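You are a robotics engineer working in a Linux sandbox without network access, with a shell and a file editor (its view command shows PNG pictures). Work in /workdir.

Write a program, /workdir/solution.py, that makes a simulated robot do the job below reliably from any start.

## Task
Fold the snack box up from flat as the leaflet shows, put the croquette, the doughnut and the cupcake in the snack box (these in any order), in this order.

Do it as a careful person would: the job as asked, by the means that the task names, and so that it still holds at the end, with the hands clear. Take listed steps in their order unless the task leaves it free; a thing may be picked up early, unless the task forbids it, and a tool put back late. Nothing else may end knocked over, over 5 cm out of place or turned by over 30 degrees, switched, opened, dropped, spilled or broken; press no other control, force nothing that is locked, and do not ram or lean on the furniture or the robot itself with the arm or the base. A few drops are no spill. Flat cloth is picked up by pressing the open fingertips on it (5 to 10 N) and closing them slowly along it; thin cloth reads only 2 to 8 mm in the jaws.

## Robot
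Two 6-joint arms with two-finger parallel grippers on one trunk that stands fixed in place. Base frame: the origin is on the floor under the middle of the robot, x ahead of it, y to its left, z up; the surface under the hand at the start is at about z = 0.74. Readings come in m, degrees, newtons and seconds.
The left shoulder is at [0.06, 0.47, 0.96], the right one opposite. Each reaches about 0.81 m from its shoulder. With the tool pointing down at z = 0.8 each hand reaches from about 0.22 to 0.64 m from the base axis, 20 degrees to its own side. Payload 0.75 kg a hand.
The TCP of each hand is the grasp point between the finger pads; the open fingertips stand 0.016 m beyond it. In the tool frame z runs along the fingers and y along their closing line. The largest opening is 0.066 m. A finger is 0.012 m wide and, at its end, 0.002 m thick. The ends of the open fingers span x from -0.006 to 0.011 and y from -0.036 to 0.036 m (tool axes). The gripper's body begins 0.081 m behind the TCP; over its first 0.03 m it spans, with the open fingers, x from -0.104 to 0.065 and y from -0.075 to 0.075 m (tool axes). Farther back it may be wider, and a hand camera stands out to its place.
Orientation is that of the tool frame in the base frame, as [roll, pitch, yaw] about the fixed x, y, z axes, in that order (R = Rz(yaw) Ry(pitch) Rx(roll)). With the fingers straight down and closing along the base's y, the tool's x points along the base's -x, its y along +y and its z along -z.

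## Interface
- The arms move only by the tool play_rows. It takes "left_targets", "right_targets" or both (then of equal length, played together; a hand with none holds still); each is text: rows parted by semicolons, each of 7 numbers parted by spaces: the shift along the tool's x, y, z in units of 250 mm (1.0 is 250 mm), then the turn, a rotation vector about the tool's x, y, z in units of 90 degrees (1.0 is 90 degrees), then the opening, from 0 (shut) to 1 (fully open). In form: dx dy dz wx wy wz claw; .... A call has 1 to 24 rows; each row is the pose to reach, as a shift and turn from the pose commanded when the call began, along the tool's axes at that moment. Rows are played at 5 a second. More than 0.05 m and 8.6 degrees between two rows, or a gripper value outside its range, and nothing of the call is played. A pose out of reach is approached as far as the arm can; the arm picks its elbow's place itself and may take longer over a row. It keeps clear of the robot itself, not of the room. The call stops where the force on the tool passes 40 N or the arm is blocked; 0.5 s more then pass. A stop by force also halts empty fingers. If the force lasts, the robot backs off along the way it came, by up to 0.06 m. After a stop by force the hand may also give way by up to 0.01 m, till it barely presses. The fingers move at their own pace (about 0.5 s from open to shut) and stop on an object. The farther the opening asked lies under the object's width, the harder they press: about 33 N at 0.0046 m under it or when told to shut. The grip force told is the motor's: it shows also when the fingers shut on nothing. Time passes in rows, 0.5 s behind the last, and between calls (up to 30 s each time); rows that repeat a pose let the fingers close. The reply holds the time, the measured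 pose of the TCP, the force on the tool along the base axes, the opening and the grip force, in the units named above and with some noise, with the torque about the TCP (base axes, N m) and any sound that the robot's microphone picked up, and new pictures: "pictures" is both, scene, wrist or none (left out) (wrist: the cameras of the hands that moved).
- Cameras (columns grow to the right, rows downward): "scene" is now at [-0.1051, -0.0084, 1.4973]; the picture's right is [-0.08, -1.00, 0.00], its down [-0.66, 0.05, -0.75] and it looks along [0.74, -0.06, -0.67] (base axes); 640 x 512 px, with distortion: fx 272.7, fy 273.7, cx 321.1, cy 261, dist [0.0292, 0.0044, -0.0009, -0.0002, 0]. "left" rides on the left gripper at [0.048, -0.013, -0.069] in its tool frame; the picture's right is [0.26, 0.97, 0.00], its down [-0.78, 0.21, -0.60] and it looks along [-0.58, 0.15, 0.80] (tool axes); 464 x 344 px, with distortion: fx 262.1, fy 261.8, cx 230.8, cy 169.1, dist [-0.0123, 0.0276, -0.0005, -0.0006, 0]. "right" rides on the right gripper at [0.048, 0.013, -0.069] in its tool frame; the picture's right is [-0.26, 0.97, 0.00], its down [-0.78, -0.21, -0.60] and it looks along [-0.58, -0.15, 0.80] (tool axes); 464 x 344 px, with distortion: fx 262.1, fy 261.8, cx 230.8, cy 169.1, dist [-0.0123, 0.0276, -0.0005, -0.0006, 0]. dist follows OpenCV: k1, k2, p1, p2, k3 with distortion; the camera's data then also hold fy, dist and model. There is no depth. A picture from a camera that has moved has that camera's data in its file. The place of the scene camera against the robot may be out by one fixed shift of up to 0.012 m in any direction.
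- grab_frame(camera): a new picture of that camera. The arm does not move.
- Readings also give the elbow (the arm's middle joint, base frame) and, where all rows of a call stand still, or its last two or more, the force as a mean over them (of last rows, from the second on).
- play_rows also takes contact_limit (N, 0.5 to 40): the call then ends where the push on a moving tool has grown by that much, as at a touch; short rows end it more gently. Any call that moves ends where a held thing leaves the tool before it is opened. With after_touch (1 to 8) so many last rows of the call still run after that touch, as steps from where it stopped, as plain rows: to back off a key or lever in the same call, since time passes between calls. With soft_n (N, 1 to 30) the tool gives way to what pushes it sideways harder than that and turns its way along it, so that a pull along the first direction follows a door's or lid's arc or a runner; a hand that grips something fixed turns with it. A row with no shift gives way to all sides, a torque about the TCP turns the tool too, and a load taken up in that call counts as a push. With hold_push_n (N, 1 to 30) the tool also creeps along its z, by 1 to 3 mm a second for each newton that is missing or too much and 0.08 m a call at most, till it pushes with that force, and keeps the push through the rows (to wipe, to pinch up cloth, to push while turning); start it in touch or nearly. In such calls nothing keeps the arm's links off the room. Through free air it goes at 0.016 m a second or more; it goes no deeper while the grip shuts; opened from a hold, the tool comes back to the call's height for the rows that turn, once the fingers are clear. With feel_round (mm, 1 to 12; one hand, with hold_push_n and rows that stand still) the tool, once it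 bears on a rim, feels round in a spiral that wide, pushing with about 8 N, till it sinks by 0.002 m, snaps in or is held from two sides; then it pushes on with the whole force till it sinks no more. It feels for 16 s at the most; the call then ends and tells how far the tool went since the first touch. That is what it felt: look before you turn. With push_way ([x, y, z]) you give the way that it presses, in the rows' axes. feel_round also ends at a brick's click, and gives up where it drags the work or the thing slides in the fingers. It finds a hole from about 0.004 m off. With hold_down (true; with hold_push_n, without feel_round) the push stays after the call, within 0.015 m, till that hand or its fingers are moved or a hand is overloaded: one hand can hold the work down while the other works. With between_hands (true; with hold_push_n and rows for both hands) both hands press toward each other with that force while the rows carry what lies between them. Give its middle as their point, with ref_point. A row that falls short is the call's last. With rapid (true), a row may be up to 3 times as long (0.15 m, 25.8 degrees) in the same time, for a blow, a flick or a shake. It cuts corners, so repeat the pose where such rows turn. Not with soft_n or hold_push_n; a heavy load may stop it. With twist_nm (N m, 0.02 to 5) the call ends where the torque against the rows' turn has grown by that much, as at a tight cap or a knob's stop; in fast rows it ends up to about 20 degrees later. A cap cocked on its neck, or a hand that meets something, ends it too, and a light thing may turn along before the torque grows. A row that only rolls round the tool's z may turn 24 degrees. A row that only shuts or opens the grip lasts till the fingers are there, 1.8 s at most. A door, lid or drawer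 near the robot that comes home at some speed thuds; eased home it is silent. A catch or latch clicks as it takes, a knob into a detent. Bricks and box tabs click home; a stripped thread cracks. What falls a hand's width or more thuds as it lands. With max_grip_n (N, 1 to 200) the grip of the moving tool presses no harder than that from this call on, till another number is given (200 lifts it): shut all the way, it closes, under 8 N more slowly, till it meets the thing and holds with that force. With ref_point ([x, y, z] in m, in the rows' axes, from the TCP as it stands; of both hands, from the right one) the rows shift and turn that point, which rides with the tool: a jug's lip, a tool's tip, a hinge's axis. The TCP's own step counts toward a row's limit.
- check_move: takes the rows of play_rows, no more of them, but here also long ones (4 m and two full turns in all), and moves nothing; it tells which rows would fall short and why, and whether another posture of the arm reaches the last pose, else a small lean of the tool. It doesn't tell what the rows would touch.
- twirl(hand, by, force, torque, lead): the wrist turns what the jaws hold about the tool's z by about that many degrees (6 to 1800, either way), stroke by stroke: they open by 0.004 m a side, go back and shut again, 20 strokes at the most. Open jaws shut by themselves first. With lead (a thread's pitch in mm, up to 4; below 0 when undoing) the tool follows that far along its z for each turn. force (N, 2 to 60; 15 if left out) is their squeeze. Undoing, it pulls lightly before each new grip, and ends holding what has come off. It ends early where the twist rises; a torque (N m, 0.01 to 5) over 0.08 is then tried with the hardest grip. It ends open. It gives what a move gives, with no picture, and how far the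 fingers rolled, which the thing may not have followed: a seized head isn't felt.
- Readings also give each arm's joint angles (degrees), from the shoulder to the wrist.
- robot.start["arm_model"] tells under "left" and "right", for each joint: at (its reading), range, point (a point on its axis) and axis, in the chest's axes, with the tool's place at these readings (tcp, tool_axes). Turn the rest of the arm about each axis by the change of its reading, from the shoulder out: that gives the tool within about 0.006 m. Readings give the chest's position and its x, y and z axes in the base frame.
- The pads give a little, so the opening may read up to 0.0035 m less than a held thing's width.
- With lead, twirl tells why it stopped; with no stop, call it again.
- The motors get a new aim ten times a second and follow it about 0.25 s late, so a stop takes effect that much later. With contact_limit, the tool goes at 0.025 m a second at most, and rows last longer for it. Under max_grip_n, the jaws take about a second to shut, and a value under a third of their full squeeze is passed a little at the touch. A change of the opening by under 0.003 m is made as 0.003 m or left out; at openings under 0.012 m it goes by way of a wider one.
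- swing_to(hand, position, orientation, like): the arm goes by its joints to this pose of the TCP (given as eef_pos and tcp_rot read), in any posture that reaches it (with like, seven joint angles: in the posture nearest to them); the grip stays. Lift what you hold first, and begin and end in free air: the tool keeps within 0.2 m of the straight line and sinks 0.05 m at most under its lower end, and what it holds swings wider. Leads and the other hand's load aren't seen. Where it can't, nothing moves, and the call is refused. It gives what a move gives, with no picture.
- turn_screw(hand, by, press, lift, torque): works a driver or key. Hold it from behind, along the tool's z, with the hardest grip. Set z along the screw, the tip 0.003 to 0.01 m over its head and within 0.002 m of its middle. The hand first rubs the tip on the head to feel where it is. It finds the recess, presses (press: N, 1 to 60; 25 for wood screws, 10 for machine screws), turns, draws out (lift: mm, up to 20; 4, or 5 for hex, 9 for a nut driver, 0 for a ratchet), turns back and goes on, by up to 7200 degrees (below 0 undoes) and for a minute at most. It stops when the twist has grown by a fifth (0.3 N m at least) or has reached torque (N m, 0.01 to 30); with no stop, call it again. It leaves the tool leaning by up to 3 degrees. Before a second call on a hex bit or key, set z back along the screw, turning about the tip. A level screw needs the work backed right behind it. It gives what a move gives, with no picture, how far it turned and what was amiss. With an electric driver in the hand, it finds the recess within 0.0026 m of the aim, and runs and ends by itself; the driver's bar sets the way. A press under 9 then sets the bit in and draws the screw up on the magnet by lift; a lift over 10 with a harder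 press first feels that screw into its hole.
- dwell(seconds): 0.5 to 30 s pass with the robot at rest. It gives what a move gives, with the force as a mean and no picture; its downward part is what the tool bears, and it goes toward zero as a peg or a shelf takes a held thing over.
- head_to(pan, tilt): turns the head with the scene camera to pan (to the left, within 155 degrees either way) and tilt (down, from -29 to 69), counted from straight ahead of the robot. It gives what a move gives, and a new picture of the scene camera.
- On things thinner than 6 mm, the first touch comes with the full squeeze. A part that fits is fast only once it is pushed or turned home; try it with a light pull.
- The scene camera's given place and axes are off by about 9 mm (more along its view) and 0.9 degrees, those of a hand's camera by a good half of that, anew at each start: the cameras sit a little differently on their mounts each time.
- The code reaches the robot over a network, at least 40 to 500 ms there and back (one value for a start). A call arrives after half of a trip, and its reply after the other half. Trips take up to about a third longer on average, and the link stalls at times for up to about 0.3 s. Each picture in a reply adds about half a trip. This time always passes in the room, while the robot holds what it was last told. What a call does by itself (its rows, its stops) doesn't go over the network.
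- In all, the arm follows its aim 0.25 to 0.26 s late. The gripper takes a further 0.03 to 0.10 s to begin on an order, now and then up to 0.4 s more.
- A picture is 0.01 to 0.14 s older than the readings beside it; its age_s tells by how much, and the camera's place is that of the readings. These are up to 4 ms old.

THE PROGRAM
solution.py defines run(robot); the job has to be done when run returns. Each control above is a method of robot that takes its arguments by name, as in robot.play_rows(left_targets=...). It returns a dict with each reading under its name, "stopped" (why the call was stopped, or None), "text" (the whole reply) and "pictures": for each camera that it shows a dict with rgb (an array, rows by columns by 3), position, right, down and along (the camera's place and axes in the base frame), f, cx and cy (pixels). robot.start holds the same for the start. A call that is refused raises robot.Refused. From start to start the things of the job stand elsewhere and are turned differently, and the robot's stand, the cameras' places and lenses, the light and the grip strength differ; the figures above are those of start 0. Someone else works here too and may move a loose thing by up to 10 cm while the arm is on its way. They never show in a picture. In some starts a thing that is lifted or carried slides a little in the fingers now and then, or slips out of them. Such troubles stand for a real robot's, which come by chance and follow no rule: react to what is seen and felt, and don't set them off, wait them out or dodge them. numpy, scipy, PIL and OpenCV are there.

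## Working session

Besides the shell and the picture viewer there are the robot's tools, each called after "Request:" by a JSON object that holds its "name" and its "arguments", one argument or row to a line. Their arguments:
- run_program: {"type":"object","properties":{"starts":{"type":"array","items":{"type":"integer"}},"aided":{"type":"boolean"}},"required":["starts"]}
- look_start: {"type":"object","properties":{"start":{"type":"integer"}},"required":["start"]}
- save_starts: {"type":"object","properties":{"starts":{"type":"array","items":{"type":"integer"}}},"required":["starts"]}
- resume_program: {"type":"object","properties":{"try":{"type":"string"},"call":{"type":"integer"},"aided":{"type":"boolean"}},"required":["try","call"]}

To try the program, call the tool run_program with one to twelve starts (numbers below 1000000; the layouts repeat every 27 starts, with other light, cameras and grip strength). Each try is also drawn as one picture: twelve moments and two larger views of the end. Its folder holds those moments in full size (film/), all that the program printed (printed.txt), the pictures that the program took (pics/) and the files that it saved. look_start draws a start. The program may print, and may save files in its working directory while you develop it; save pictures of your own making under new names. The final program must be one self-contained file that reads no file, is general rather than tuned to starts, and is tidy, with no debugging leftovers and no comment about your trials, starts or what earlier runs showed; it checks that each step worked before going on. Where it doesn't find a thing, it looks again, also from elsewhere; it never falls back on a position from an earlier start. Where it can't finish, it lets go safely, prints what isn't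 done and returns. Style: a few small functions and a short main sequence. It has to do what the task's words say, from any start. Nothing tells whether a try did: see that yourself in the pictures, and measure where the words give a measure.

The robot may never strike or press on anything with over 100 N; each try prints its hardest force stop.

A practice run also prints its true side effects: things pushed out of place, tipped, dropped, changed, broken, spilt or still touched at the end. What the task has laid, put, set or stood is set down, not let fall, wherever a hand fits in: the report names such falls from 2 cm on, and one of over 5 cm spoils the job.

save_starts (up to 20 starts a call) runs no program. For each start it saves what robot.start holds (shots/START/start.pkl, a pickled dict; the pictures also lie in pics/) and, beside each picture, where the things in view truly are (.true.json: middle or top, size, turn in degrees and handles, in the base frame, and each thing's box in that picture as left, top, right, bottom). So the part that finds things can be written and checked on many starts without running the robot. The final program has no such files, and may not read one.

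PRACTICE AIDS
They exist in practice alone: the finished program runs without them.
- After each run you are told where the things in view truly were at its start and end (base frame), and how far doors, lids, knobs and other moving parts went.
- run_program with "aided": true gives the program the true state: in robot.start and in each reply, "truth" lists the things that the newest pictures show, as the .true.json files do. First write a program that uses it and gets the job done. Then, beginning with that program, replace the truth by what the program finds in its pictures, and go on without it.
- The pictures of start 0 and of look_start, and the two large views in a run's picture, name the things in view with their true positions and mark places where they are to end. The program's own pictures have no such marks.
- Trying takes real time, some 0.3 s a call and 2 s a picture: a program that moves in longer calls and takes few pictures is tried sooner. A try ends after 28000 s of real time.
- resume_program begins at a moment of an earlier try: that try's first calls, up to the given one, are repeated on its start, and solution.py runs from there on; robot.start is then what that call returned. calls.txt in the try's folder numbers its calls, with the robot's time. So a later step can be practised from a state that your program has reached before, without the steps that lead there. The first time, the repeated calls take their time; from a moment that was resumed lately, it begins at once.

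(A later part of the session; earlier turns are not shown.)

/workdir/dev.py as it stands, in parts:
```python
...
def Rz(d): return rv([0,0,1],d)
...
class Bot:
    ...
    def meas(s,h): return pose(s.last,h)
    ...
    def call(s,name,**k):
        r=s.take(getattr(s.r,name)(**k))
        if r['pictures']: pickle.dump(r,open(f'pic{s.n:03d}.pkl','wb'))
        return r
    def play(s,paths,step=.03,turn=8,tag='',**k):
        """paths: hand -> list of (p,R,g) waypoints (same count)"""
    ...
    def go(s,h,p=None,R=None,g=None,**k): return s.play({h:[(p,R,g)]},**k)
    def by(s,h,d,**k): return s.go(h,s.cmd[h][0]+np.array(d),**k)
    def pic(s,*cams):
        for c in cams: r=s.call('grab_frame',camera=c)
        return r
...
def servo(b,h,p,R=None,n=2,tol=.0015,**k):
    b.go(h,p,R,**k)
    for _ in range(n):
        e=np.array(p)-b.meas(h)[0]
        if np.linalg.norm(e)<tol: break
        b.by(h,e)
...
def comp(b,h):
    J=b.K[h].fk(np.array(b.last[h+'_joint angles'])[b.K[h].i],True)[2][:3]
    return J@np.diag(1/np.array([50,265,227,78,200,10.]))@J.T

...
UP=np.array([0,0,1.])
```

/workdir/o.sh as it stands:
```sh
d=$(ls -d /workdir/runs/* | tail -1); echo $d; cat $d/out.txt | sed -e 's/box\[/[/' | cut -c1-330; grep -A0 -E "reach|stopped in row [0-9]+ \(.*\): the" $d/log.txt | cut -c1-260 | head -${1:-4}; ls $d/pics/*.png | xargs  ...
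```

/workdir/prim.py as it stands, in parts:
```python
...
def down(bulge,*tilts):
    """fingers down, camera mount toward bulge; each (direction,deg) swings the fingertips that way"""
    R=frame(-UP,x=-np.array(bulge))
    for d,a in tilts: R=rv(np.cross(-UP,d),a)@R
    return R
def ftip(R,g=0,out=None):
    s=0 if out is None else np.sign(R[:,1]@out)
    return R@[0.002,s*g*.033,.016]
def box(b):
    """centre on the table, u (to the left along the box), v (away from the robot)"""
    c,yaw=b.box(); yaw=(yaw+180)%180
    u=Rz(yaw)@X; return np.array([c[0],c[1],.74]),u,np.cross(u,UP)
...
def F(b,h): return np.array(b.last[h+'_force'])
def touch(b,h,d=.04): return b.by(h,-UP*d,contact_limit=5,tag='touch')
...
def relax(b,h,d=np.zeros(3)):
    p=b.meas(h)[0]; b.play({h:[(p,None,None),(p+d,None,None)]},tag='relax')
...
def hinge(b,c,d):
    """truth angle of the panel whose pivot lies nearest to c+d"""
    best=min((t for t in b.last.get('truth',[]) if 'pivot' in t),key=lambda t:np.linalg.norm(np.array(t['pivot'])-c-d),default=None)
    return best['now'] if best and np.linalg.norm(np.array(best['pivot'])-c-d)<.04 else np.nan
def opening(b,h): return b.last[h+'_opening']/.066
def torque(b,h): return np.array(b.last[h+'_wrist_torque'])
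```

Request:
{"name": "run_program", "arguments": {
  "starts": [16],
  "aided": true
}}

```text
start 16: the program ran to its end; ended at 350 s after 200 calls; force stops 0; side effects: none; picture: runs/036_start16/film.png
truly, at the start (base frame, m): snack box middle [0.371, 0.198, 0.741], turned 84.0 degrees; croquette middle [0.377, -0.23, 0.759], turned 78.0 degrees; snack box inside top [0.367, 0.199, 0.743], turned 84.0 degrees; doughnut middle [0.46, -0.247, 0.756], turned 78.0 degrees; cupcake middle [0.546, -0.265, 0.763], turned 78.0 degrees; snack box left outer wall middle [0.357, 0.077, 0.741], turned to 0.0 degrees (shut 90.0, open 0.0); snack box back wall middle [0.281, 0.209, 0.741], turned to 0.0 degrees (shut 90.0, open 0.0); snack box left back ear middle [0.268, 0.085, 0.741], turned to 0.0 degrees (shut 90.0, open 0.0); snack box left wall top middle [0.354, 0.05, 0.741], turned to 0.0 degrees (shut 90.0, open 0.0); snack box left inner wall middle [0.351, 0.023, 0.741], turned to 0.0 degrees (shut 90.0, open 0.0); snack box front wall middle [0.461, 0.188, 0.741], turned to 0.0 degrees (shut 90.0, open 0.0); snack box left front ear middle [0.446, 0.065, 0.741], turned to 0.0 degrees (shut 90.0, open 0.0); snack box right outer wall middle [0.385, 0.32, 0.741], turned to 0.0 degrees (shut 90.0, open 0.0); snack box right back ear middle [0.296, 0.332, 0.741], turned to 0.0 degrees (shut 90.0, open 0.0); cake tray middle [0.46, -0.247, 0.746], turned 78.0 degrees; snack box right wall top middle [0.388, 0.347, 0.741], turned to 0.0 degrees (shut 90.0, open 0.0)
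truly, at the end (base frame, m): snack box middle [0.391, 0.188, 0.741], turned 78.0 degrees; croquette middle [0.377, -0.23, 0.759], turned 78.0 degrees; snack box inside top [0.387, 0.189, 0.743], turned 78.0 degrees; doughnut middle [0.46, -0.247, 0.756], turned 78.0 degrees; cupcake middle [0.546, -0.265, 0.763], turned 78.0 degrees; snack box front wall middle [0.48, 0.169, 0.742], turned to 0.1 degrees (shut 90.0, open 0.0); snack box back wall middle [0.303, 0.207, 0.745], turned to 8.4 degrees (shut 90.0, open 0.0); snack box left outer wall middle [0.365, 0.068, 0.742], turned to 0.2 degrees (shut 90.0, open 0.0); snack box right outer wall middle [0.417, 0.308, 0.742], turned to 0.2 degrees (shut 90.0, open 0.0); snack box left front ear middle [0.452, 0.047, 0.742], turned to 1.2 degrees (shut 90.0, open 0.0); snack box left wall top middle [0.359, 0.041, 0.742], turned to -0.1 degrees (shut 90.0, open 0.0); snack box right front ear middle [0.505, 0.29, 0.742], turned to 1.2 degrees (shut 90.0, open 0.0); snack box left back ear middle [0.278, 0.085, 0.745], turned to 0.0 degrees (shut 90.0, open 0.0); snack box right wall top middle [0.423, 0.334, 0.742], turned to -0.0 degrees (shut 90.0, open 0.0); snack box left inner wall middle [0.354, 0.015, 0.742], turned to -0.2 degrees (shut 90.0, open 0.0); snack box right back ear middle [0.331, 0.328, 0.745], turned to 0.0 degrees (shut 90.0, open 0.0)
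truly, parts that move: snack box left outer wall turns from 90 (shut) to 0 (open) degrees: 0 at the start, 0 to 0.8 on the way, 0.2 at the end; snack box back wall turns from 90 (shut) to 0 (open) degrees: 0 at the start, 0 to 24.5 on the way, 8.4 at the end; snack box left back ear turns from 90 (shut) to 0 (open) degrees: 0 at the start, 0 to 0.3 on the way, 0 at the end; snack box left wall top turns from 90 (shut) to 0 (open) degrees: 0 at the start, -0.2 to 0 on the way, -0.1 at the end; snack box left inner wall turns from 90 (shut) to 0 (open) degrees: 0 at the start, -0.2 to 0 on the way, -0.2 at the end; snack box front wall turns from 90 (shut) to 0 (open) degrees: 0 at the start, -0.3 to 0.4 on the way, 0.1 at the end; snack box left front ear turns from 90 (shut) to 0 (open) degrees: 0 at the start, 0 to 1.6 on the way, 1.2 at the end; snack box right outer wall turns from 90 (shut) to 0 (open) degrees: 0 at the start, 0 to 0.8 on the way, 0.2 at the end
```

```bash
cd /workdir; ./o.sh | cut -c1-200
```

```text
/workdir/runs/036_start16
G24 H8 P0 turn2 lv-0.1 [a1.4 d-0.1 in69 o45.0 g20 n-4 z11][a4.9 d-0.4 in69 o44.7 g19 n-4 z13][a15.8 d-0.9 in69 o44.7 g20 n-4 z15]
G24 H12 P0 turn2 lv-0.4 [a1.9 d+1.1 in57 o57.2 g17 n-6 z18][a6.8 d+1.0 in59 o55.4 g19 n-6 z19][a17.4 d-0.2 in67 o46.3 g19 n-8 z21]
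G24 H16 P0 turn2 lv-0.7 [a3.1 d+2.1 in52 o60.6 g18 n-7 z21][a7.8 d+2.0 in52 o60.3 g17 n-5 z20][a21.5 d+1.2 in59 o53.0 g12 n-7 z21]
G200 H12 P0 turn2 lv-0.3 [a8.6 d+6.6 in68 o45.2 g32 n-4 z18][a12.3 d+6.5 in68 o44.7 g29 n-6 z20][a24.3 d+5.5 in70 o42.1 g30 n-6 z21]
G200 H16 P0 turn2 lv-0.6 [a9.9 d+7.9 in67 o45.5 g32 n-6 z23][a13.5 d+7.6 in67 o45.2 g32 n-5 z20][a24.5 d+6.4 in68 o45.2 g31 n-3 z19]
G24 H8 P0 turn2 lv3.4 [a0.1 d-1.5 in81 o34.1 g5 n-1 z10][a0.1 d-3.5 in81 o33.0 g1 n-1 z12][a0.1 d-9.4 in81 o32.8 g0 n-0 z10]
G24 H12 P0 turn2 lv4.5 [a0.2 d-1.8 in79 o35.6 g7 n-0 z11][a0.1 d-3.8 in79 o34.1 g2 n2 z15][a0.1 d-9.8 in79 o33.5 g1 n2 z15]
G24 H16 P0 turn2 lv4.9 [a0.1 d-1.8 in79 o35.4 g9 n2 z20][a0.1 d-3.8 in79 o33.3 g2 n3 z20][a0.1 d-9.5 in79 o33.0 g1 n4 z18]
G200 H12 P0 turn2 lv4.6 [a-0.1 d-2.7 in82 o32.2 g0 n2 z13][a-0.0 d-4.3 in81 o32.8 g1 n-1 z13][a-0.0 d-9.8 in81 o32.8 g0 n2 z16]
G200 H16 P0 turn2 lv5.0 [a-0.1 d-2.4 in81 o32.5 g0 n2 z17][a-0.0 d-4.4 in81 o33.3 g2 n3 z18][a-0.0 d-10.2 in81 o33.0 g1 n4 z19]
000_left.png 000_right.png 000_scene.png 002_scene.png 
```

```bash
cd /workdir
cat > solution.py <<'E'
import sys; sys.path.insert(0,'/workdir')
from prim import *
def seat(b,h,p,R,g):
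    b.play({h:[(p+UP*.07,R,g),(p+UP*.014,R,g)]}); servo(b,h,p+UP*.014); touch(b,h)
def load(b,h,H):
    for _ in range(4):
        e=H-F(b,h)[2]
        if abs(e)<2.5: break
        b.play({h:[(b.cmd[h][0]-.75*e*comp(b,h)@UP,None,None)]*3},step=.008)
def wall(b,h,s,out,G,H):
    g=lambda: opening(b,h)
    def rep(tag):
        p,R=b.meas(h); t=np.degrees(np.arcsin(R[:,2]@n)); c1=box(b)[0]; i=p+ftip(R,g(),n)
        print(f"{tag}[t{t:.0f} a{hinge(b,c1,o*.066):.0f} in{(i-c1)@o*1e3:.0f},{(i-c1)[2]*1e3:.0f} o{g()*66:.0f} g{b.last[h+'_grip_force']:.0f} n{F(b,h)@n:.0f} z{F(b,h)[2]:.0f} b{(c1-c)@n*1e3:.0f}]",end=' ',file=out,flush=True)
    for k in range(6):
        c,u,v=box(b); o=s*v; n=-o; e=np.cross(UP,n); a=hinge(b,c,o*.066); Rt=lambda t: down(u,(n,t)); Hh=c+o*.0664+UP*.0015
        print(f'\n{s} rest {a:.1f}',end=' ',file=out)
        if a>24: break
        t=10 if a<7 else -2; R=Rt(t)
        seat(b,h,c+o*(.0664+.0484*np.cos(np.radians(a))+.005)-ftip(R,1,o),R,1); load(b,h,H if a<7 else 15)
        A=b.cmd[h][0]+ftip(R,1,o)
        while a<7 and t>-8 and torque(b,h)@e>-.1:
            t-=.7; R=Rt(t); b.play({h:[(A-ftip(R,1,o),R,1)]*2},step=.008)
        if a<7: load(b,h,H)
        A=b.cmd[h][0]+ftip(R,1,n); t0=t; P=comp(b,h)@((.37*H+4 if a<7 else 4)*n)
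        b.play({h:[(None,None,0)]*3},max_grip_n=G if a<7 else 13)
        b.play({h:[(b.cmd[h][0]+P,None,0)]},step=.008); rep('sq')
        for dt in [10,20,30]:
            if g()<.5: break
            R=Rt(t0-dt); b.play({h:[(A+P+n*dt*.0004-ftip(R,g(),n),R,0)]},turn=2,step=.008); rep('')
        if g()>.5: b.call('dwell',seconds=3)
        p,R=b.meas(h); I=p+ftip(R,g(),n)
        b.play({h:[(p,R,0),(I+UP*.004-ftip(R,1,n),R,1),(I+UP*.06-ftip(Rt(0),1,n),Rt(0),1)]},step=.01)
    def at(th,r,g): return (Hh+(o*np.cos(np.radians(th))+UP*np.sin(np.radians(th)))*r,down(u,(n,90-th)),g)
    edge=lambda th: Hh+(o*np.cos(np.radians(th))+UP*np.sin(np.radians(th)))*.0484
    R=Rt(0); z=edge(a)[2]-.745; p=Hh+o*.018+UP*.02
    b.play({h:[(p+UP*.05,R,1)]}); servo(b,h,p); rep('seat')
    path=[]
    for th in np.linspace(a,90,7):
        d=z*np.cos(np.radians(th))/np.sin(np.radians(th)); E=edge(th)
        path.append((E-o*d/2-UP*(z-.016)+b.cmd[h][0]-b.meas(h)[0]+comp(b,h)@(-4*UP),R,max(d/.066,0) if th<90 else 0))
    b.play({h:path+[(None,None,0)]*2},max_grip_n=200,step=.01); rep('pinch')
    p=b.meas(h)[0]; b.play({h:[(p,None,.15),(p*[1,1,0]+UP*.780,None,.15)]},step=.01); servo(b,h,p*[1,1,0]+UP*.780); b.play({h:[(None,None,0)]*3}); rep('deep')
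    Hh=b.meas(h)[0]*[1,1,0]+UP*.7415; r=b.meas(h)[0][2]-.7415; Hh=Hh+comp(b,h)@(-6*UP)
    b.play({h:[at(y,r,0) for y in np.linspace(90,147,10)[1:]]},step=.01,turn=7); b.call('dwell',seconds=6); rep('over')
    b.play({h:[at(y,r,0) for y in np.linspace(147,90,10)[1:]]},step=.01,turn=7)
    p,R=b.meas(h); b.play({h:[(p,None,.4),(p+UP*.07,None,.4)]},step=.015); rep('rest')
def run(robot):
    b=Bot(robot); b.both=False; out=open('out.txt','w'); h='left'
    b.play({'left':[([.3,.3,.95],down(Y),1)],'right':[([.33,-.25,.95],down(-Y),0)]})
    b.pic('scene')
    wall(b,h,1,out,19,22)
    wall(b,h,-1,out,19,22)
    b.go(h,[.25,.35,.95]); b.pic('scene')
E
python3 fake.py 16
```

```text
call 129 left [ 34  41  11   4 134 120] spare-5
call 171 left [ 36  19  36  -2 122 119] spare14
call 214 left [ 40  14  34  -6 125 121] spare12
call 217 left [ 33  37  11   7 140 122] spare-91
call 257 left [ 40  13  37  -6 123 121] spare15/workdir/solution.py:40: RuntimeWarning: divide by zero encountered in scalar divide
  d=z*np.cos(np.radians(th))/np.sin(np.radians(th)); E=edge(th)
/workdir/solution.py:41: RuntimeWarning: invalid value encountered in multiply
  path.append((E-o*d/2-UP*(z-.016)+b.cmd[h][0]-b.meas(h)[0]+comp(b,h)@(-4*UP),R,max(d/.066,0) if th<90 else 0))
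Traceback (most recent call last):
  File "/workdir/fake.py", line 37, in <module>
    runpy.run_path('/workdir/solution.py')['run'](Fake(int(sys.argv[1]))); print('fake ok')
    ~~~~~~~~~~~~~~~~~~~~~~~~~~~~~~~~~~~~~~~~~~~~~^^^^^^^^^^^^^^^^^^^^^^^^
  File "/workdir/solution.py", line 52, in run
    wall(b,h,1,out,19,22)
    ~~~~^^^^^^^^^^^^^^^^^
  File "/workdir/solution.py", line 42, in wall
    b.play({h:path+[(None,None,0)]*2},max_grip_n=200,step=.01); rep('pinch')
    ~~~~~~^^^^^^^^^^^^^^^^^^^^^^^^^^^^^^^^^^^^^^^^^^^^^^^^^^^^
  File "/workdir/dev.py", line 78, in play
    n=int(max(max(np.linalg.norm(nxt[h][0]-cur[h][0])/step,np.degrees(np.linalg.norm(W[h]))/turn) for h in hs))+1
      ~~~^^^^^^^^^^^^^^^^^^^^^^^^^^^^^^^^^^^^^^^^^^^^^^^^^^^^^^^^^^^^^^^^^^^^^^^^^^^^^^^^^^^^^^^^^^^^^^^^^^^^^^
ValueError: cannot convert float NaN to integer
```

Request:
{"name": "run_program", "arguments": {
  "starts": [16],
  "aided": true
}}

```text
start 16: the program crashed; ended at 176 s after 113 calls; force stops 5, the hardest at 40 N; side effects: snack box is still touched; picture: runs/037_start16/film.png
truly, at the start (base frame, m): snack box middle [0.371, 0.198, 0.741], turned 84.0 degrees; croquette middle [0.377, -0.23, 0.759], turned 78.0 degrees; snack box inside top [0.367, 0.199, 0.743], turned 84.0 degrees; doughnut middle [0.46, -0.247, 0.756], turned 78.0 degrees; cupcake middle [0.546, -0.265, 0.763], turned 78.0 degrees; snack box left outer wall middle [0.357, 0.077, 0.741], turned to 0.0 degrees (shut 90.0, open 0.0); snack box back wall middle [0.281, 0.209, 0.741], turned to 0.0 degrees (shut 90.0, open 0.0); snack box left back ear middle [0.268, 0.085, 0.741], turned to 0.0 degrees (shut 90.0, open 0.0); snack box left wall top middle [0.354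, 0.05, 0.741], turned to 0.0 degrees (shut 90.0, open 0.0); snack box left inner wall middle [0.351, 0.023, 0.741], turned to 0.0 degrees (shut 90.0, open 0.0); snack box front wall middle [0.461, 0.188, 0.741], turned to 0.0 degrees (shut 90.0, open 0.0); snack box left front ear middle [0.446, 0.065, 0.741], turned to 0.0 degrees (shut 90.0, open 0.0); snack box right outer wall middle [0.385, 0.32, 0.741], turned to 0.0 degrees (shut 90.0, open 0.0); snack box right back ear middle [0.296, 0.332, 0.741], turned to 0.0 degrees (shut 90.0, open 0.0); cake tray middle [0.46, -0.247, 0.746], turned 78.0 degrees; snack box right wall top middle [0.388, 0.347, 0.741], turned to 0.0 degrees (shut 90.0, open 0.0)
truly, at the end (base frame, m): snack box middle [0.227, 0.145, 0.741], turned 81.0 degrees; croquette middle [0.377, -0.23, 0.759], turned 78.0 degrees; snack box inside top [0.224, 0.146, 0.743], turned 81.0 degrees; doughnut middle [0.46, -0.247, 0.756], turned 78.0 degrees; cupcake middle [0.546, -0.265, 0.763], turned 78.0 degrees; snack box front wall middle [0.317, 0.132, 0.743], turned to 4.2 degrees (shut 90.0, open 0.0); snack box right front ear middle [0.335, 0.255, 0.743], turned to 0.5 degrees (shut 90.0, open 0.0); snack box left front ear middle [0.297, 0.009, 0.743], turned to 0.6 degrees (shut 90.0, open 0.0); snack box right outer wall middle [0.246, 0.266, 0.742], turned to 0.5 degrees (shut 90.0, open 0.0); snack box left outer wall middle [0.209, 0.024, 0.742], turned to 0.1 degrees (shut 90.0, open 0.0); snack box back wall middle [0.138, 0.159, 0.742], turned to 0.4 degrees (shut 90.0, open 0.0); snack box right wall top middle [0.25, 0.294, 0.742], turned to -0.2 degrees (shut 90.0, open 0.0); snack box left wall top middle [0.205, -0.003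, 0.742], turned to -0.1 degrees (shut 90.0, open 0.0); snack box right inner wall middle [0.254, 0.32, 0.742], turned to -0.2 degrees (shut 90.0, open 0.0); snack box left inner wall middle [0.2, -0.029, 0.742], turned to -0.1 degrees (shut 90.0, open 0.0); snack box right back ear middle [0.158, 0.282, 0.742], turned to 0.4 degrees (shut 90.0, open 0.0)
truly, parts that move: snack box left outer wall turns from 90 (shut) to 0 (open) degrees: 0 at the start, 0 to 1 on the way, 0.1 at the end; snack box back wall turns from 90 (shut) to 0 (open) degrees: 0 at the start, 0 to 0.4 on the way, 0.4 at the end; snack box left back ear turns from 90 (shut) to 0 (open) degrees: 0 at the start, 0 to 0.5 on the way, 0.5 at the end; snack box left wall top turns from 90 (shut) to 0 (open) degrees: 0 at the start, -0.1 to 0 on the way, -0.1 at the end; snack box left inner wall turns from 90 (shut) to 0 (open) degrees: 0 at the start, -0.1 to 0 on the way, -0.1 at the end; snack box front wall turns from 90 (shut) to 0 (open) degrees: 0 at the start, 0 to 17.8 on the way, 4.2 at the end; snack box left front ear turns from 90 (shut) to 0 (open) degrees: 0 at the start, 0 to 1 on the way, 0.6 at the end; snack box right outer wall turns from 90 (shut) to 0 (open) degrees: 0 at the start, 0 to 1.1 on the way, 0.5 at the end
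out of reach
```

```bash
cd /workdir; ./o.sh | cut -c1-400
```

```text
/workdir/runs/037_start16

1 rest 0.0 sq[t1 a2 in55,4 o59 g18 n-7 z31 b-2] [t-9 a15 in55,4 o58 g18 n-11 z26 b-1] [t-12 a1 in55,4 o52 g0 n2 z1 b-1] [t-26 a2 in59,3 o0 g0 n-6 z13 b6] 
1 rest 1.6 sq[t2 a4 in56,4 o58 g18 n-8 z31 b-1] [t-9 a17 in56,4 o58 g20 n-13 z28 b1] [t-17 a3 in60,3 o0 g0 n0 z3 b2] 
1 rest 2.8 sq[t2 a6 in74,5 o39 g14 n-4 z10 b19] [t-9 a2 in78,3 o0 g6 n2 z30 b20] 
1 rest 1.8 sq[t2 a4 in57,4 o58 g18 n-8 z35 b-1] [t-8 a13 in61,4 o52 g18 n-8 z28 b8] [t-17 a4 in64,3 o0 g15 n-2 z21 b9] 
1 rest 4.5 sq[t2 a8 in76,5 o38 g16 n-5 z10 b19] [t-7 a3 in80,3 o27 g0 n-8 z24 b40] 
1 rest 3.2 sq[t2 a6 in55,4 o59 g18 n-10 z33 b-0] [t-8 a18 in56,3 o58 g18 n-11 z28 b6] [t-11 a4 in61,4 o58 g0 n2 z1 b15] 
#19  l:[450 196 765] e[0 0 0] F[-2  1  1] o52 | box[0.372, 0.197, 0.741] y84 t0 F1 stopped in row 4 (left hand): the force on the tool passed its limit at 40 N (the readings are from after the stop); the commanded pose is now the measured one
--
#39  l:[408 184 758] e[0 0 0] F[ 0 -1  3] o0 | box[0.353, 0.182, 0.741] y84 t0 F3 rbe1 lo1 stopped in row 6 (left hand): the force on the tool passed its limit at 40 N (the readings are from after the stop); the commanded pose is now the measured one
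--
000_left.png 000_right.png 000_scene.png 002_scene.png 
```

```bash
cd /workdir
python3 - <<'E'
s=open('solution.py').read()
a=s.index("        t=10 if a<7"); z=s.index("        if g()>.5: b.call")
s=s[:a]+'''        flat=a<4; t=10 if flat else 0; R=Rt(t); kw=lambda: dict(hold_push_n=H,push_way=list(b.cmd[h][1].T@-UP))
        seat(b,h,c+o*(.0664+.0484*np.cos(np.radians(a))+.005)-ftip(R,1,o),R,1); b.play({h:[(None,None,None)]*6},**kw())
        A=b.cmd[h][0]+ftip(R,1,o)
        while t>-8 and torque(b,h)@e>-.1:
            t-=.7; R=Rt(t); b.play({h:[(A-ftip(R,1,o),R,1)]*2},**kw())
        rep('lv'); t0=t; P=comp(b,h)@(PP*n); P[2]=0
        b.play({h:[(None,None,0)]*3},max_grip_n=G if flat else 15,**kw())
        A=b.cmd[h][0]+ftip(R,1,n)
        b.play({h:[(b.cmd[h][0]+P,None,0)]*3},step=.005,**kw()); rep('sq')
        for dt in [15,30]:
            if g()<.5: break
            R=Rt(t0-dt); b.play({h:[(A+P+n*dt*.0004-ftip(R,g(),n),R,0)]*5},turn=1.5,step=.008,**kw()); rep('')
        b.cmd[h]=(b.meas(h)[0]-comp(b,h)@F(b,h),b.cmd[h][1])
'''+s[z:]
s=s.replace("Rt(0),1)]},step=.01)\n","Rt(0),1)]},step=.01); b.cmd[h]=(b.meas(h)[0],b.cmd[h][1])\n")
s=s.replace("def wall(b,h,s,out,G,H):","def wall(b,h,s,out,G,H,PP):").replace("19,22)","19,16,9)").replace("for k in range(6):","for k in range(5):").replace("        if a>24: break\n","        if a>24: break\n        if k==4 or c[0]<.3: return\n")
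open('solution.py','w').write(s)
E
python3 fake.py 16 | tail -2
```

```text
fake ok
```

Request:
{"name": "run_program", "arguments": {
  "starts": [16],
  "aided": true
}}

```text
start 16: the program crashed; ended at 113 s after 70 calls; force stops 0; side effects: none; picture: runs/038_start16/film.png
truly, at the start (base frame, m): snack box middle [0.371, 0.198, 0.741], turned 84.0 degrees; croquette middle [0.377, -0.23, 0.759], turned 78.0 degrees; snack box inside top [0.367, 0.199, 0.743], turned 84.0 degrees; doughnut middle [0.46, -0.247, 0.756], turned 78.0 degrees; cupcake middle [0.546, -0.265, 0.763], turned 78.0 degrees; snack box left outer wall middle [0.357, 0.077, 0.741], turned to 0.0 degrees (shut 90.0, open 0.0); snack box back wall middle [0.281, 0.209, 0.741], turned to 0.0 degrees (shut 90.0, open 0.0); snack box left back ear middle [0.268, 0.085, 0.741], turned to 0.0 degrees (shut 90.0, open 0.0); snack box left wall top middle [0.354, 0.05, 0.741], turned to 0.0 degrees (shut 90.0, open 0.0); snack box left inner wall middle [0.351, 0.023, 0.741], turned to 0.0 degrees (shut 90.0, open 0.0); snack box front wall middle [0.461, 0.188, 0.741], turned to 0.0 degrees (shut 90.0, open 0.0); snack box left front ear middle [0.446, 0.065, 0.741], turned to 0.0 degrees (shut 90.0, open 0.0); snack box right outer wall middle [0.385, 0.32, 0.741], turned to 0.0 degrees (shut 90.0, open 0.0); snack box right back ear middle [0.296, 0.332, 0.741], turned to 0.0 degrees (shut 90.0, open 0.0); cake tray middle [0.46, -0.247, 0.746], turned 78.0 degrees; snack box right wall top middle [0.388, 0.347, 0.741], turned to 0.0 degrees (shut 90.0, open 0.0)
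truly, at the end (base frame, m): snack box middle [0.316, 0.202, 0.742], turned 82.0 degrees; croquette middle [0.377, -0.23, 0.759], turned 78.0 degrees; snack box inside top [0.312, 0.203, 0.743], turned 82.0 degrees; doughnut middle [0.46, -0.247, 0.756], turned 78.0 degrees; cupcake middle [0.546, -0.265, 0.763], turned 78.0 degrees; snack box front wall middle [0.406, 0.189, 0.742], turned to -0.1 degrees (shut 90.0, open 0.0); snack box right front ear middle [0.423, 0.312, 0.742], turned to 1.2 degrees (shut 90.0, open 0.0); snack box left front ear middle [0.386, 0.066, 0.742], turned to 1.2 degrees (shut 90.0, open 0.0); snack box right outer wall middle [0.334, 0.323, 0.742], turned to 0.1 degrees (shut 90.0, open 0.0); snack box left outer wall middle [0.298, 0.081, 0.742], turned to 0.1 degrees (shut 90.0, open 0.0); snack box right wall top middle [0.338, 0.351, 0.742], turned to -0.0 degrees (shut 90.0, open 0.0); snack box leaflet middle [0.679, 0.123, 0.873], turned -81.0 degrees; snack box left wall top middle [0.294, 0.054, 0.742], turned to 0.0 degrees (shut 90.0, open 0.0); snack box right inner wall middle [0.342, 0.377, 0.742], turned to -0.0 degrees (shut 90.0, open 0.0); snack box left inner wall middle [0.29, 0.027, 0.742], turned to 0.0 degrees (shut 90.0, open 0.0); cake tray middle [0.46, -0.247, 0.746], turned 78.0 degrees
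truly, parts that move: snack box left outer wall turns from 90 (shut) to 0 (open) degrees: 0 at the start, 0 to 0.4 on the way, 0.1 at the end; snack box back wall turns from 90 (shut) to 0 (open) degrees: 0 at the start, 0 to 0 on the way, 0 at the end; snack box left back ear turns from 90 (shut) to 0 (open) degrees: 0 at the start, 0 to 0.2 on the way, 0.2 at the end; snack box left wall top turns from 90 (shut) to 0 (open) degrees: 0 at the start, 0 to 0 on the way, 0 at the end; snack box left inner wall turns from 90 (shut) to 0 (open) degrees: 0 at the start, 0 to 0 on the way, 0 at the end; snack box front wall turns from 90 (shut) to 0 (open) degrees: 0 at the start, -0.1 to 2 on the way, -0.1 at the end; snack box left front ear turns from 90 (shut) to 0 (open) degrees: 0 at the start, 0 to 1.4 on the way, 1.2 at the end; snack box right outer wall turns from 90 (shut) to 0 (open) degrees: 0 at the start, 0 to 0.5 on the way, 0.1 at the end
Traceback (most recent call last):
  File "solution.py", line 55, in run
    wall(b,h,-1,out,19,16,9)
    ~~~~^^^^^^^^^^^^^^^^^^^^
  File "solution.py", line 21, in wall
    seat(b,h,c+o*(.0664+.0484*np.cos(np.radians(a))+.005)-ftip(R,1,o),R,1); b.play({h:[(None,None,None)]*6},**kw())
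    ~~~~^^^^^^^^^^^^^^^^^^^^^^^^^^^^^^^^^^^^^^^^^^^^^^^^^^^^^^^^^^^^^^^^^^
  File "solution.py", line 4, in seat
    b.play({h:[(p+UP*.07,R,g),(p+UP*.014,R,g)]}); servo(b,h,p+UP*.014); touch(b,h)
    ~~~~~~^^^^^^^^^^^^^^^^^^^^^^^^^^^^^^^^^^^^^^
  File "/workdir/dev.py", line 78, in play
    n=int(max(max(np.linalg.norm(nxt[h][0]-cur[h][0])/step,np.degrees(np.linalg.norm(W[h]))/turn) for h in hs))+1
      ~~~^^^^^^^^^^^^^^^^^^^^^^^^^^^^^^^^^^^^^^^^^^^^^^^^^^^^^^^^^^^^^^^^^^^^^^^^^^^^^^^^^^^^^^^^^^^^^^^^^^^^^^
ValueError: cannot convert float NaN to integer
```

```bash
cd /workdir; ./o.sh | cut -c1-400
```

```text
/workdir/runs/038_start16

1 rest 0.0 lv[t3 a0 in58,4 o66 g0 n3 z18 b0] sq[t1 a0 in80,4 o13 g5 n-1 z17 b-3] 
1 rest 0.0 lv[t3 a0 in56,4 o66 g2 n3 z17 b-0] sq[t0 a-0 in107,4 o0 g3 n-8 z15 b12] 
1 rest -0.0 lv[t3 a0 in56,4 o66 g0 n3 z17 b-1] sq[t0 a-0 in110,3 o0 g26 n-7 z16 b12] 
1 rest -0.0 lv[t3 a0 in56,4 o66 g1 n3 z16 b0] sq[t0 a-0 in110,3 o0 g26 n-6 z18 b17] 
1 rest -0.1 
-1 rest nan 
000_left.png 000_right.png 000_scene.png 002_scene.png 
```

```bash
cd /workdir
cat > solution.py <<'E'
import sys; sys.path.insert(0,'/workdir')
from prim import *
def seat(b,h,p,R,g):
    b.play({h:[(p+UP*.014,R,g)]}); b.cmd[h]=(b.meas(h)[0],R); servo(b,h,p+UP*.014); touch(b,h)
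def trial(b,h,s,out,G,H,lean,yaw,t):
    g=lambda: opening(b,h)
    c,u,v=box(b); o=s*v; n=-o; e=np.cross(UP,n); Rt=lambda t: Rz(yaw)@down(u,(u,lean),(n,t))
    R=Rt(t); kw=lambda: dict(hold_push_n=H,push_way=list(b.cmd[h][1].T@-UP))
    seat(b,h,c+o*.119-ftip(R,1,o),R,1); b.play({h:[(None,None,None)]*6},**kw())
    A=b.cmd[h][0]+ftip(R,1,o); T0=torque(b,h)@e; ts=t
    while t>-8 and torque(b,h)@e>T0-.035*H:
        t-=.7; R=Rt(t); b.play({h:[(A-ftip(R,1,o),R,1)]*2},**kw())
    t0=t; b.play({h:[(None,None,.6)]*3},max_grip_n=G,**kw()); A=b.cmd[h][0]+ftip(R,g(),n); o0=g(); line=f"s{s} G{G} lean{lean} yaw{yaw} lv{t0:.1f} o{o0*66:.0f} g{b.last[h+'_grip_force']:.0f} z{F(b,h)[2]:.0f} n{F(b,h)@n:.0f}:"
    for dt in np.arange(1.5,12.5,1.5):
        R=Rt(t0-dt); b.play({h:[(A-ftip(R,o0,n),R,.6)]*2},**kw()); a=hinge(b,box(b)[0],o*.066); line+=f" {a:.0f}"
        if g()<o0-.08: break
    print(line,file=out,flush=True)
    R=Rt(t0); b.play({h:[(A-ftip(R,g(),n),R,.6),(A+UP*.02-ftip(R,g(),n),R,1),(A+UP*.05-ftip(R,g(),n),R,1)]},turn=4,step=.015); b.cmd[h]=(b.meas(h)[0],R)
    d=np.array([.385,.2,.74])-box(b)[0]
    if np.linalg.norm(d)>.02:
        b.go(h,box(b)[0]+UP*.04,down(u),0); touch(b,h); p=b.meas(h)[0]; b.go(h,p+d*1.3+comp(b,h)@(-4*UP),step=.01); relax(b,h,UP*.03); b.go(h,g=1)
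    return t0+4
def run(robot):
    b=Bot(robot); b.both=False; out=open('out.txt','w'); h='left'
    b.play({'left':[([.3,.3,.95],down(Y),1)],'right':[([.33,-.25,.95],down(-Y),0)]})
    b.pic('scene')
    for s in (1,-1):
        t=9; c,u,v=box(b); b.go(h,c+s*v*.09+UP*.08,down(u),1)
        for lean,yaw in [(0,0),(10,0),(-10,0),(-22,0),(0,12)]+[(22,0)]*(s<0):
            t=trial(b,h,s,out,13,19,lean,yaw,t)
        b.by(h,UP*.06)
E
python3 fake.py 16 | tail -4
```

```text
fake ok
```

Request:
{"name": "run_program", "arguments": {
  "starts": [16],
  "aided": true
}}

```text
start 16: the program ran to its end; ended at 348 s after 249 calls; force stops 1, the hardest at 40 N; side effects: none; picture: runs/039_start16/film.png
truly, at the start (base frame, m): snack box middle [0.371, 0.198, 0.741], turned 84.0 degrees; croquette middle [0.377, -0.23, 0.759], turned 78.0 degrees; snack box inside top [0.367, 0.199, 0.743], turned 84.0 degrees; doughnut middle [0.46, -0.247, 0.756], turned 78.0 degrees; cupcake middle [0.546, -0.265, 0.763], turned 78.0 degrees; snack box left outer wall middle [0.357, 0.077, 0.741], turned to 0.0 degrees (shut 90.0, open 0.0); snack box back wall middle [0.281, 0.209, 0.741], turned to 0.0 degrees (shut 90.0, open 0.0); snack box left back ear middle [0.268, 0.085, 0.741], turned to 0.0 degrees (shut 90.0, open 0.0); snack box left wall top middle [0.354, 0.05, 0.741], turned to 0.0 degrees (shut 90.0, open 0.0); snack box left inner wall middle [0.351, 0.023, 0.741], turned to 0.0 degrees (shut 90.0, open 0.0); snack box front wall middle [0.461, 0.188, 0.741], turned to 0.0 degrees (shut 90.0, open 0.0); snack box left front ear middle [0.446, 0.065, 0.741], turned to 0.0 degrees (shut 90.0, open 0.0); snack box right outer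 wall middle [0.385, 0.32, 0.741], turned to 0.0 degrees (shut 90.0, open 0.0); snack box right back ear middle [0.296, 0.332, 0.741], turned to 0.0 degrees (shut 90.0, open 0.0); cake tray middle [0.46, -0.247, 0.746], turned 78.0 degrees; snack box right wall top middle [0.388, 0.347, 0.741], turned to 0.0 degrees (shut 90.0, open 0.0)
truly, at the end (base frame, m): snack box middle [0.38, 0.186, 0.741], turned 85.0 degrees; croquette middle [0.377, -0.23, 0.759], turned 78.0 degrees; snack box inside top [0.376, 0.186, 0.743], turned 85.0 degrees; doughnut middle [0.46, -0.247, 0.756], turned 78.0 degrees; cupcake middle [0.546, -0.265, 0.763], turned 78.0 degrees; snack box back wall middle [0.29, 0.194, 0.742], turned to 1.2 degrees (shut 90.0, open 0.0); snack box left back ear middle [0.28, 0.07, 0.742], turned to 0.3 degrees (shut 90.0, open 0.0); snack box right back ear middle [0.302, 0.317, 0.742], turned to 0.7 degrees (shut 90.0, open 0.0); snack box left outer wall middle [0.369, 0.064, 0.742], turned to 0.2 degrees (shut 90.0, open 0.0); snack box right outer wall middle [0.391, 0.308, 0.742], turned to 0.2 degrees (shut 90.0, open 0.0); snack box left wall top middle [0.367, 0.036, 0.742], turned to -0.0 degrees (shut 90.0, open 0.0); snack box front wall middle [0.47, 0.177, 0.742], turned to 0.2 degrees (shut 90.0, open 0.0); snack box right wall top middle [0.393, 0.335, 0.742], turned to -0.0 degrees (shut 90.0, open 0.0); snack box left inner wall middle [0.364, 0.009, 0.742], turned to -0.0 degrees (shut 90.0, open 0.0); snack box right inner wall middle [0.396, 0.362, 0.742], turned to -0.0 degrees (shut 90.0, open 0.0); snack box left front ear middle [0.458, 0.054, 0.742], turned to 0.2 degrees (shut 90.0, open 0.0)
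truly, parts that move: snack box left outer wall turns from 90 (shut) to 0 (open) degrees: 0 at the start, 0 to 0.3 on the way, 0.2 at the end; snack box back wall turns from 90 (shut) to 0 (open) degrees: 0 at the start, 0 to 16.4 on the way, 1.2 at the end; snack box left back ear turns from 90 (shut) to 0 (open) degrees: 0 at the start, 0 to 0.3 on the way, 0.3 at the end; snack box left wall top turns from 90 (shut) to 0 (open) degrees: 0 at the start, 0 to 0 on the way, -0 at the end; snack box left inner wall turns from 90 (shut) to 0 (open) degrees: 0 at the start, 0 to 0 on the way, -0 at the end; snack box front wall turns from 90 (shut) to 0 (open) degrees: 0 at the start, 0 to 8.8 on the way, 0.2 at the end; snack box left front ear turns from 90 (shut) to 0 (open) degrees: 0 at the start, 0 to 0.3 on the way, 0.2 at the end; snack box right outer wall turns from 90 (shut) to 0 (open) degrees: 0 at the start, 0 to 0.4 on the way, 0.2 at the end
```

```bash
cd /workdir; ./o.sh | cut -c1-300
```

```text
/workdir/runs/039_start16
s1 G13 lean0 yaw0 lv2.7 o58 g12 z21 n5: 2 4 6 7 0
s1 G13 lean10 yaw0 lv3.2 o58 g11 z16 n4: 1 4 6 7 9 0
s1 G13 lean-10 yaw0 lv3.7 o41 g4 z21 n6: 0 0 0 0 0 0 0 0
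s1 G13 lean-22 yaw0 lv4.9 o43 g10 z20 n5: 2 0 0 0 0 0 0 0
s1 G13 lean0 yaw12 lv4.0 o57 g12 z18 n4: 2 3 6 7 0
s-1 G13 lean0 yaw0 lv-1.5 o61 g12 z15 n-5: 2 4 6 8 9 11 13 15
s-1 G13 lean10 yaw0 lv-1.0 o62 g12 z16 n-5: 3 5 6 9 11 12 14 0
s-1 G13 lean-10 yaw0 lv-2.6 o61 g12 z15 n-5: 2 4 6 8 9 12 13 15
s-1 G13 lean-22 yaw0 lv-2.1 o54 g4 z4 n-2: 2
s-1 G13 lean0 yaw12 lv0.5 o59 g12 z16 n-4: 3 5 7 9 11 13 14 16
s-1 G13 lean22 yaw0 lv0.3 o61 g12 z17 n-4: 4 5 7 7 9 10 12 3
#206  l:[288 204 759] e[0 0 0] F[-2  0  4] o54 | box[0.372, 0.188, 0.741] y85 t0 B2 rbe1 stopped in row 1 (left hand): the force on the tool passed its limit at 40 N (the readings are from after the stop); the commanded pose is now the measured one
000_left.png 000_right.png 000_scene.png 002_scene.png 
```

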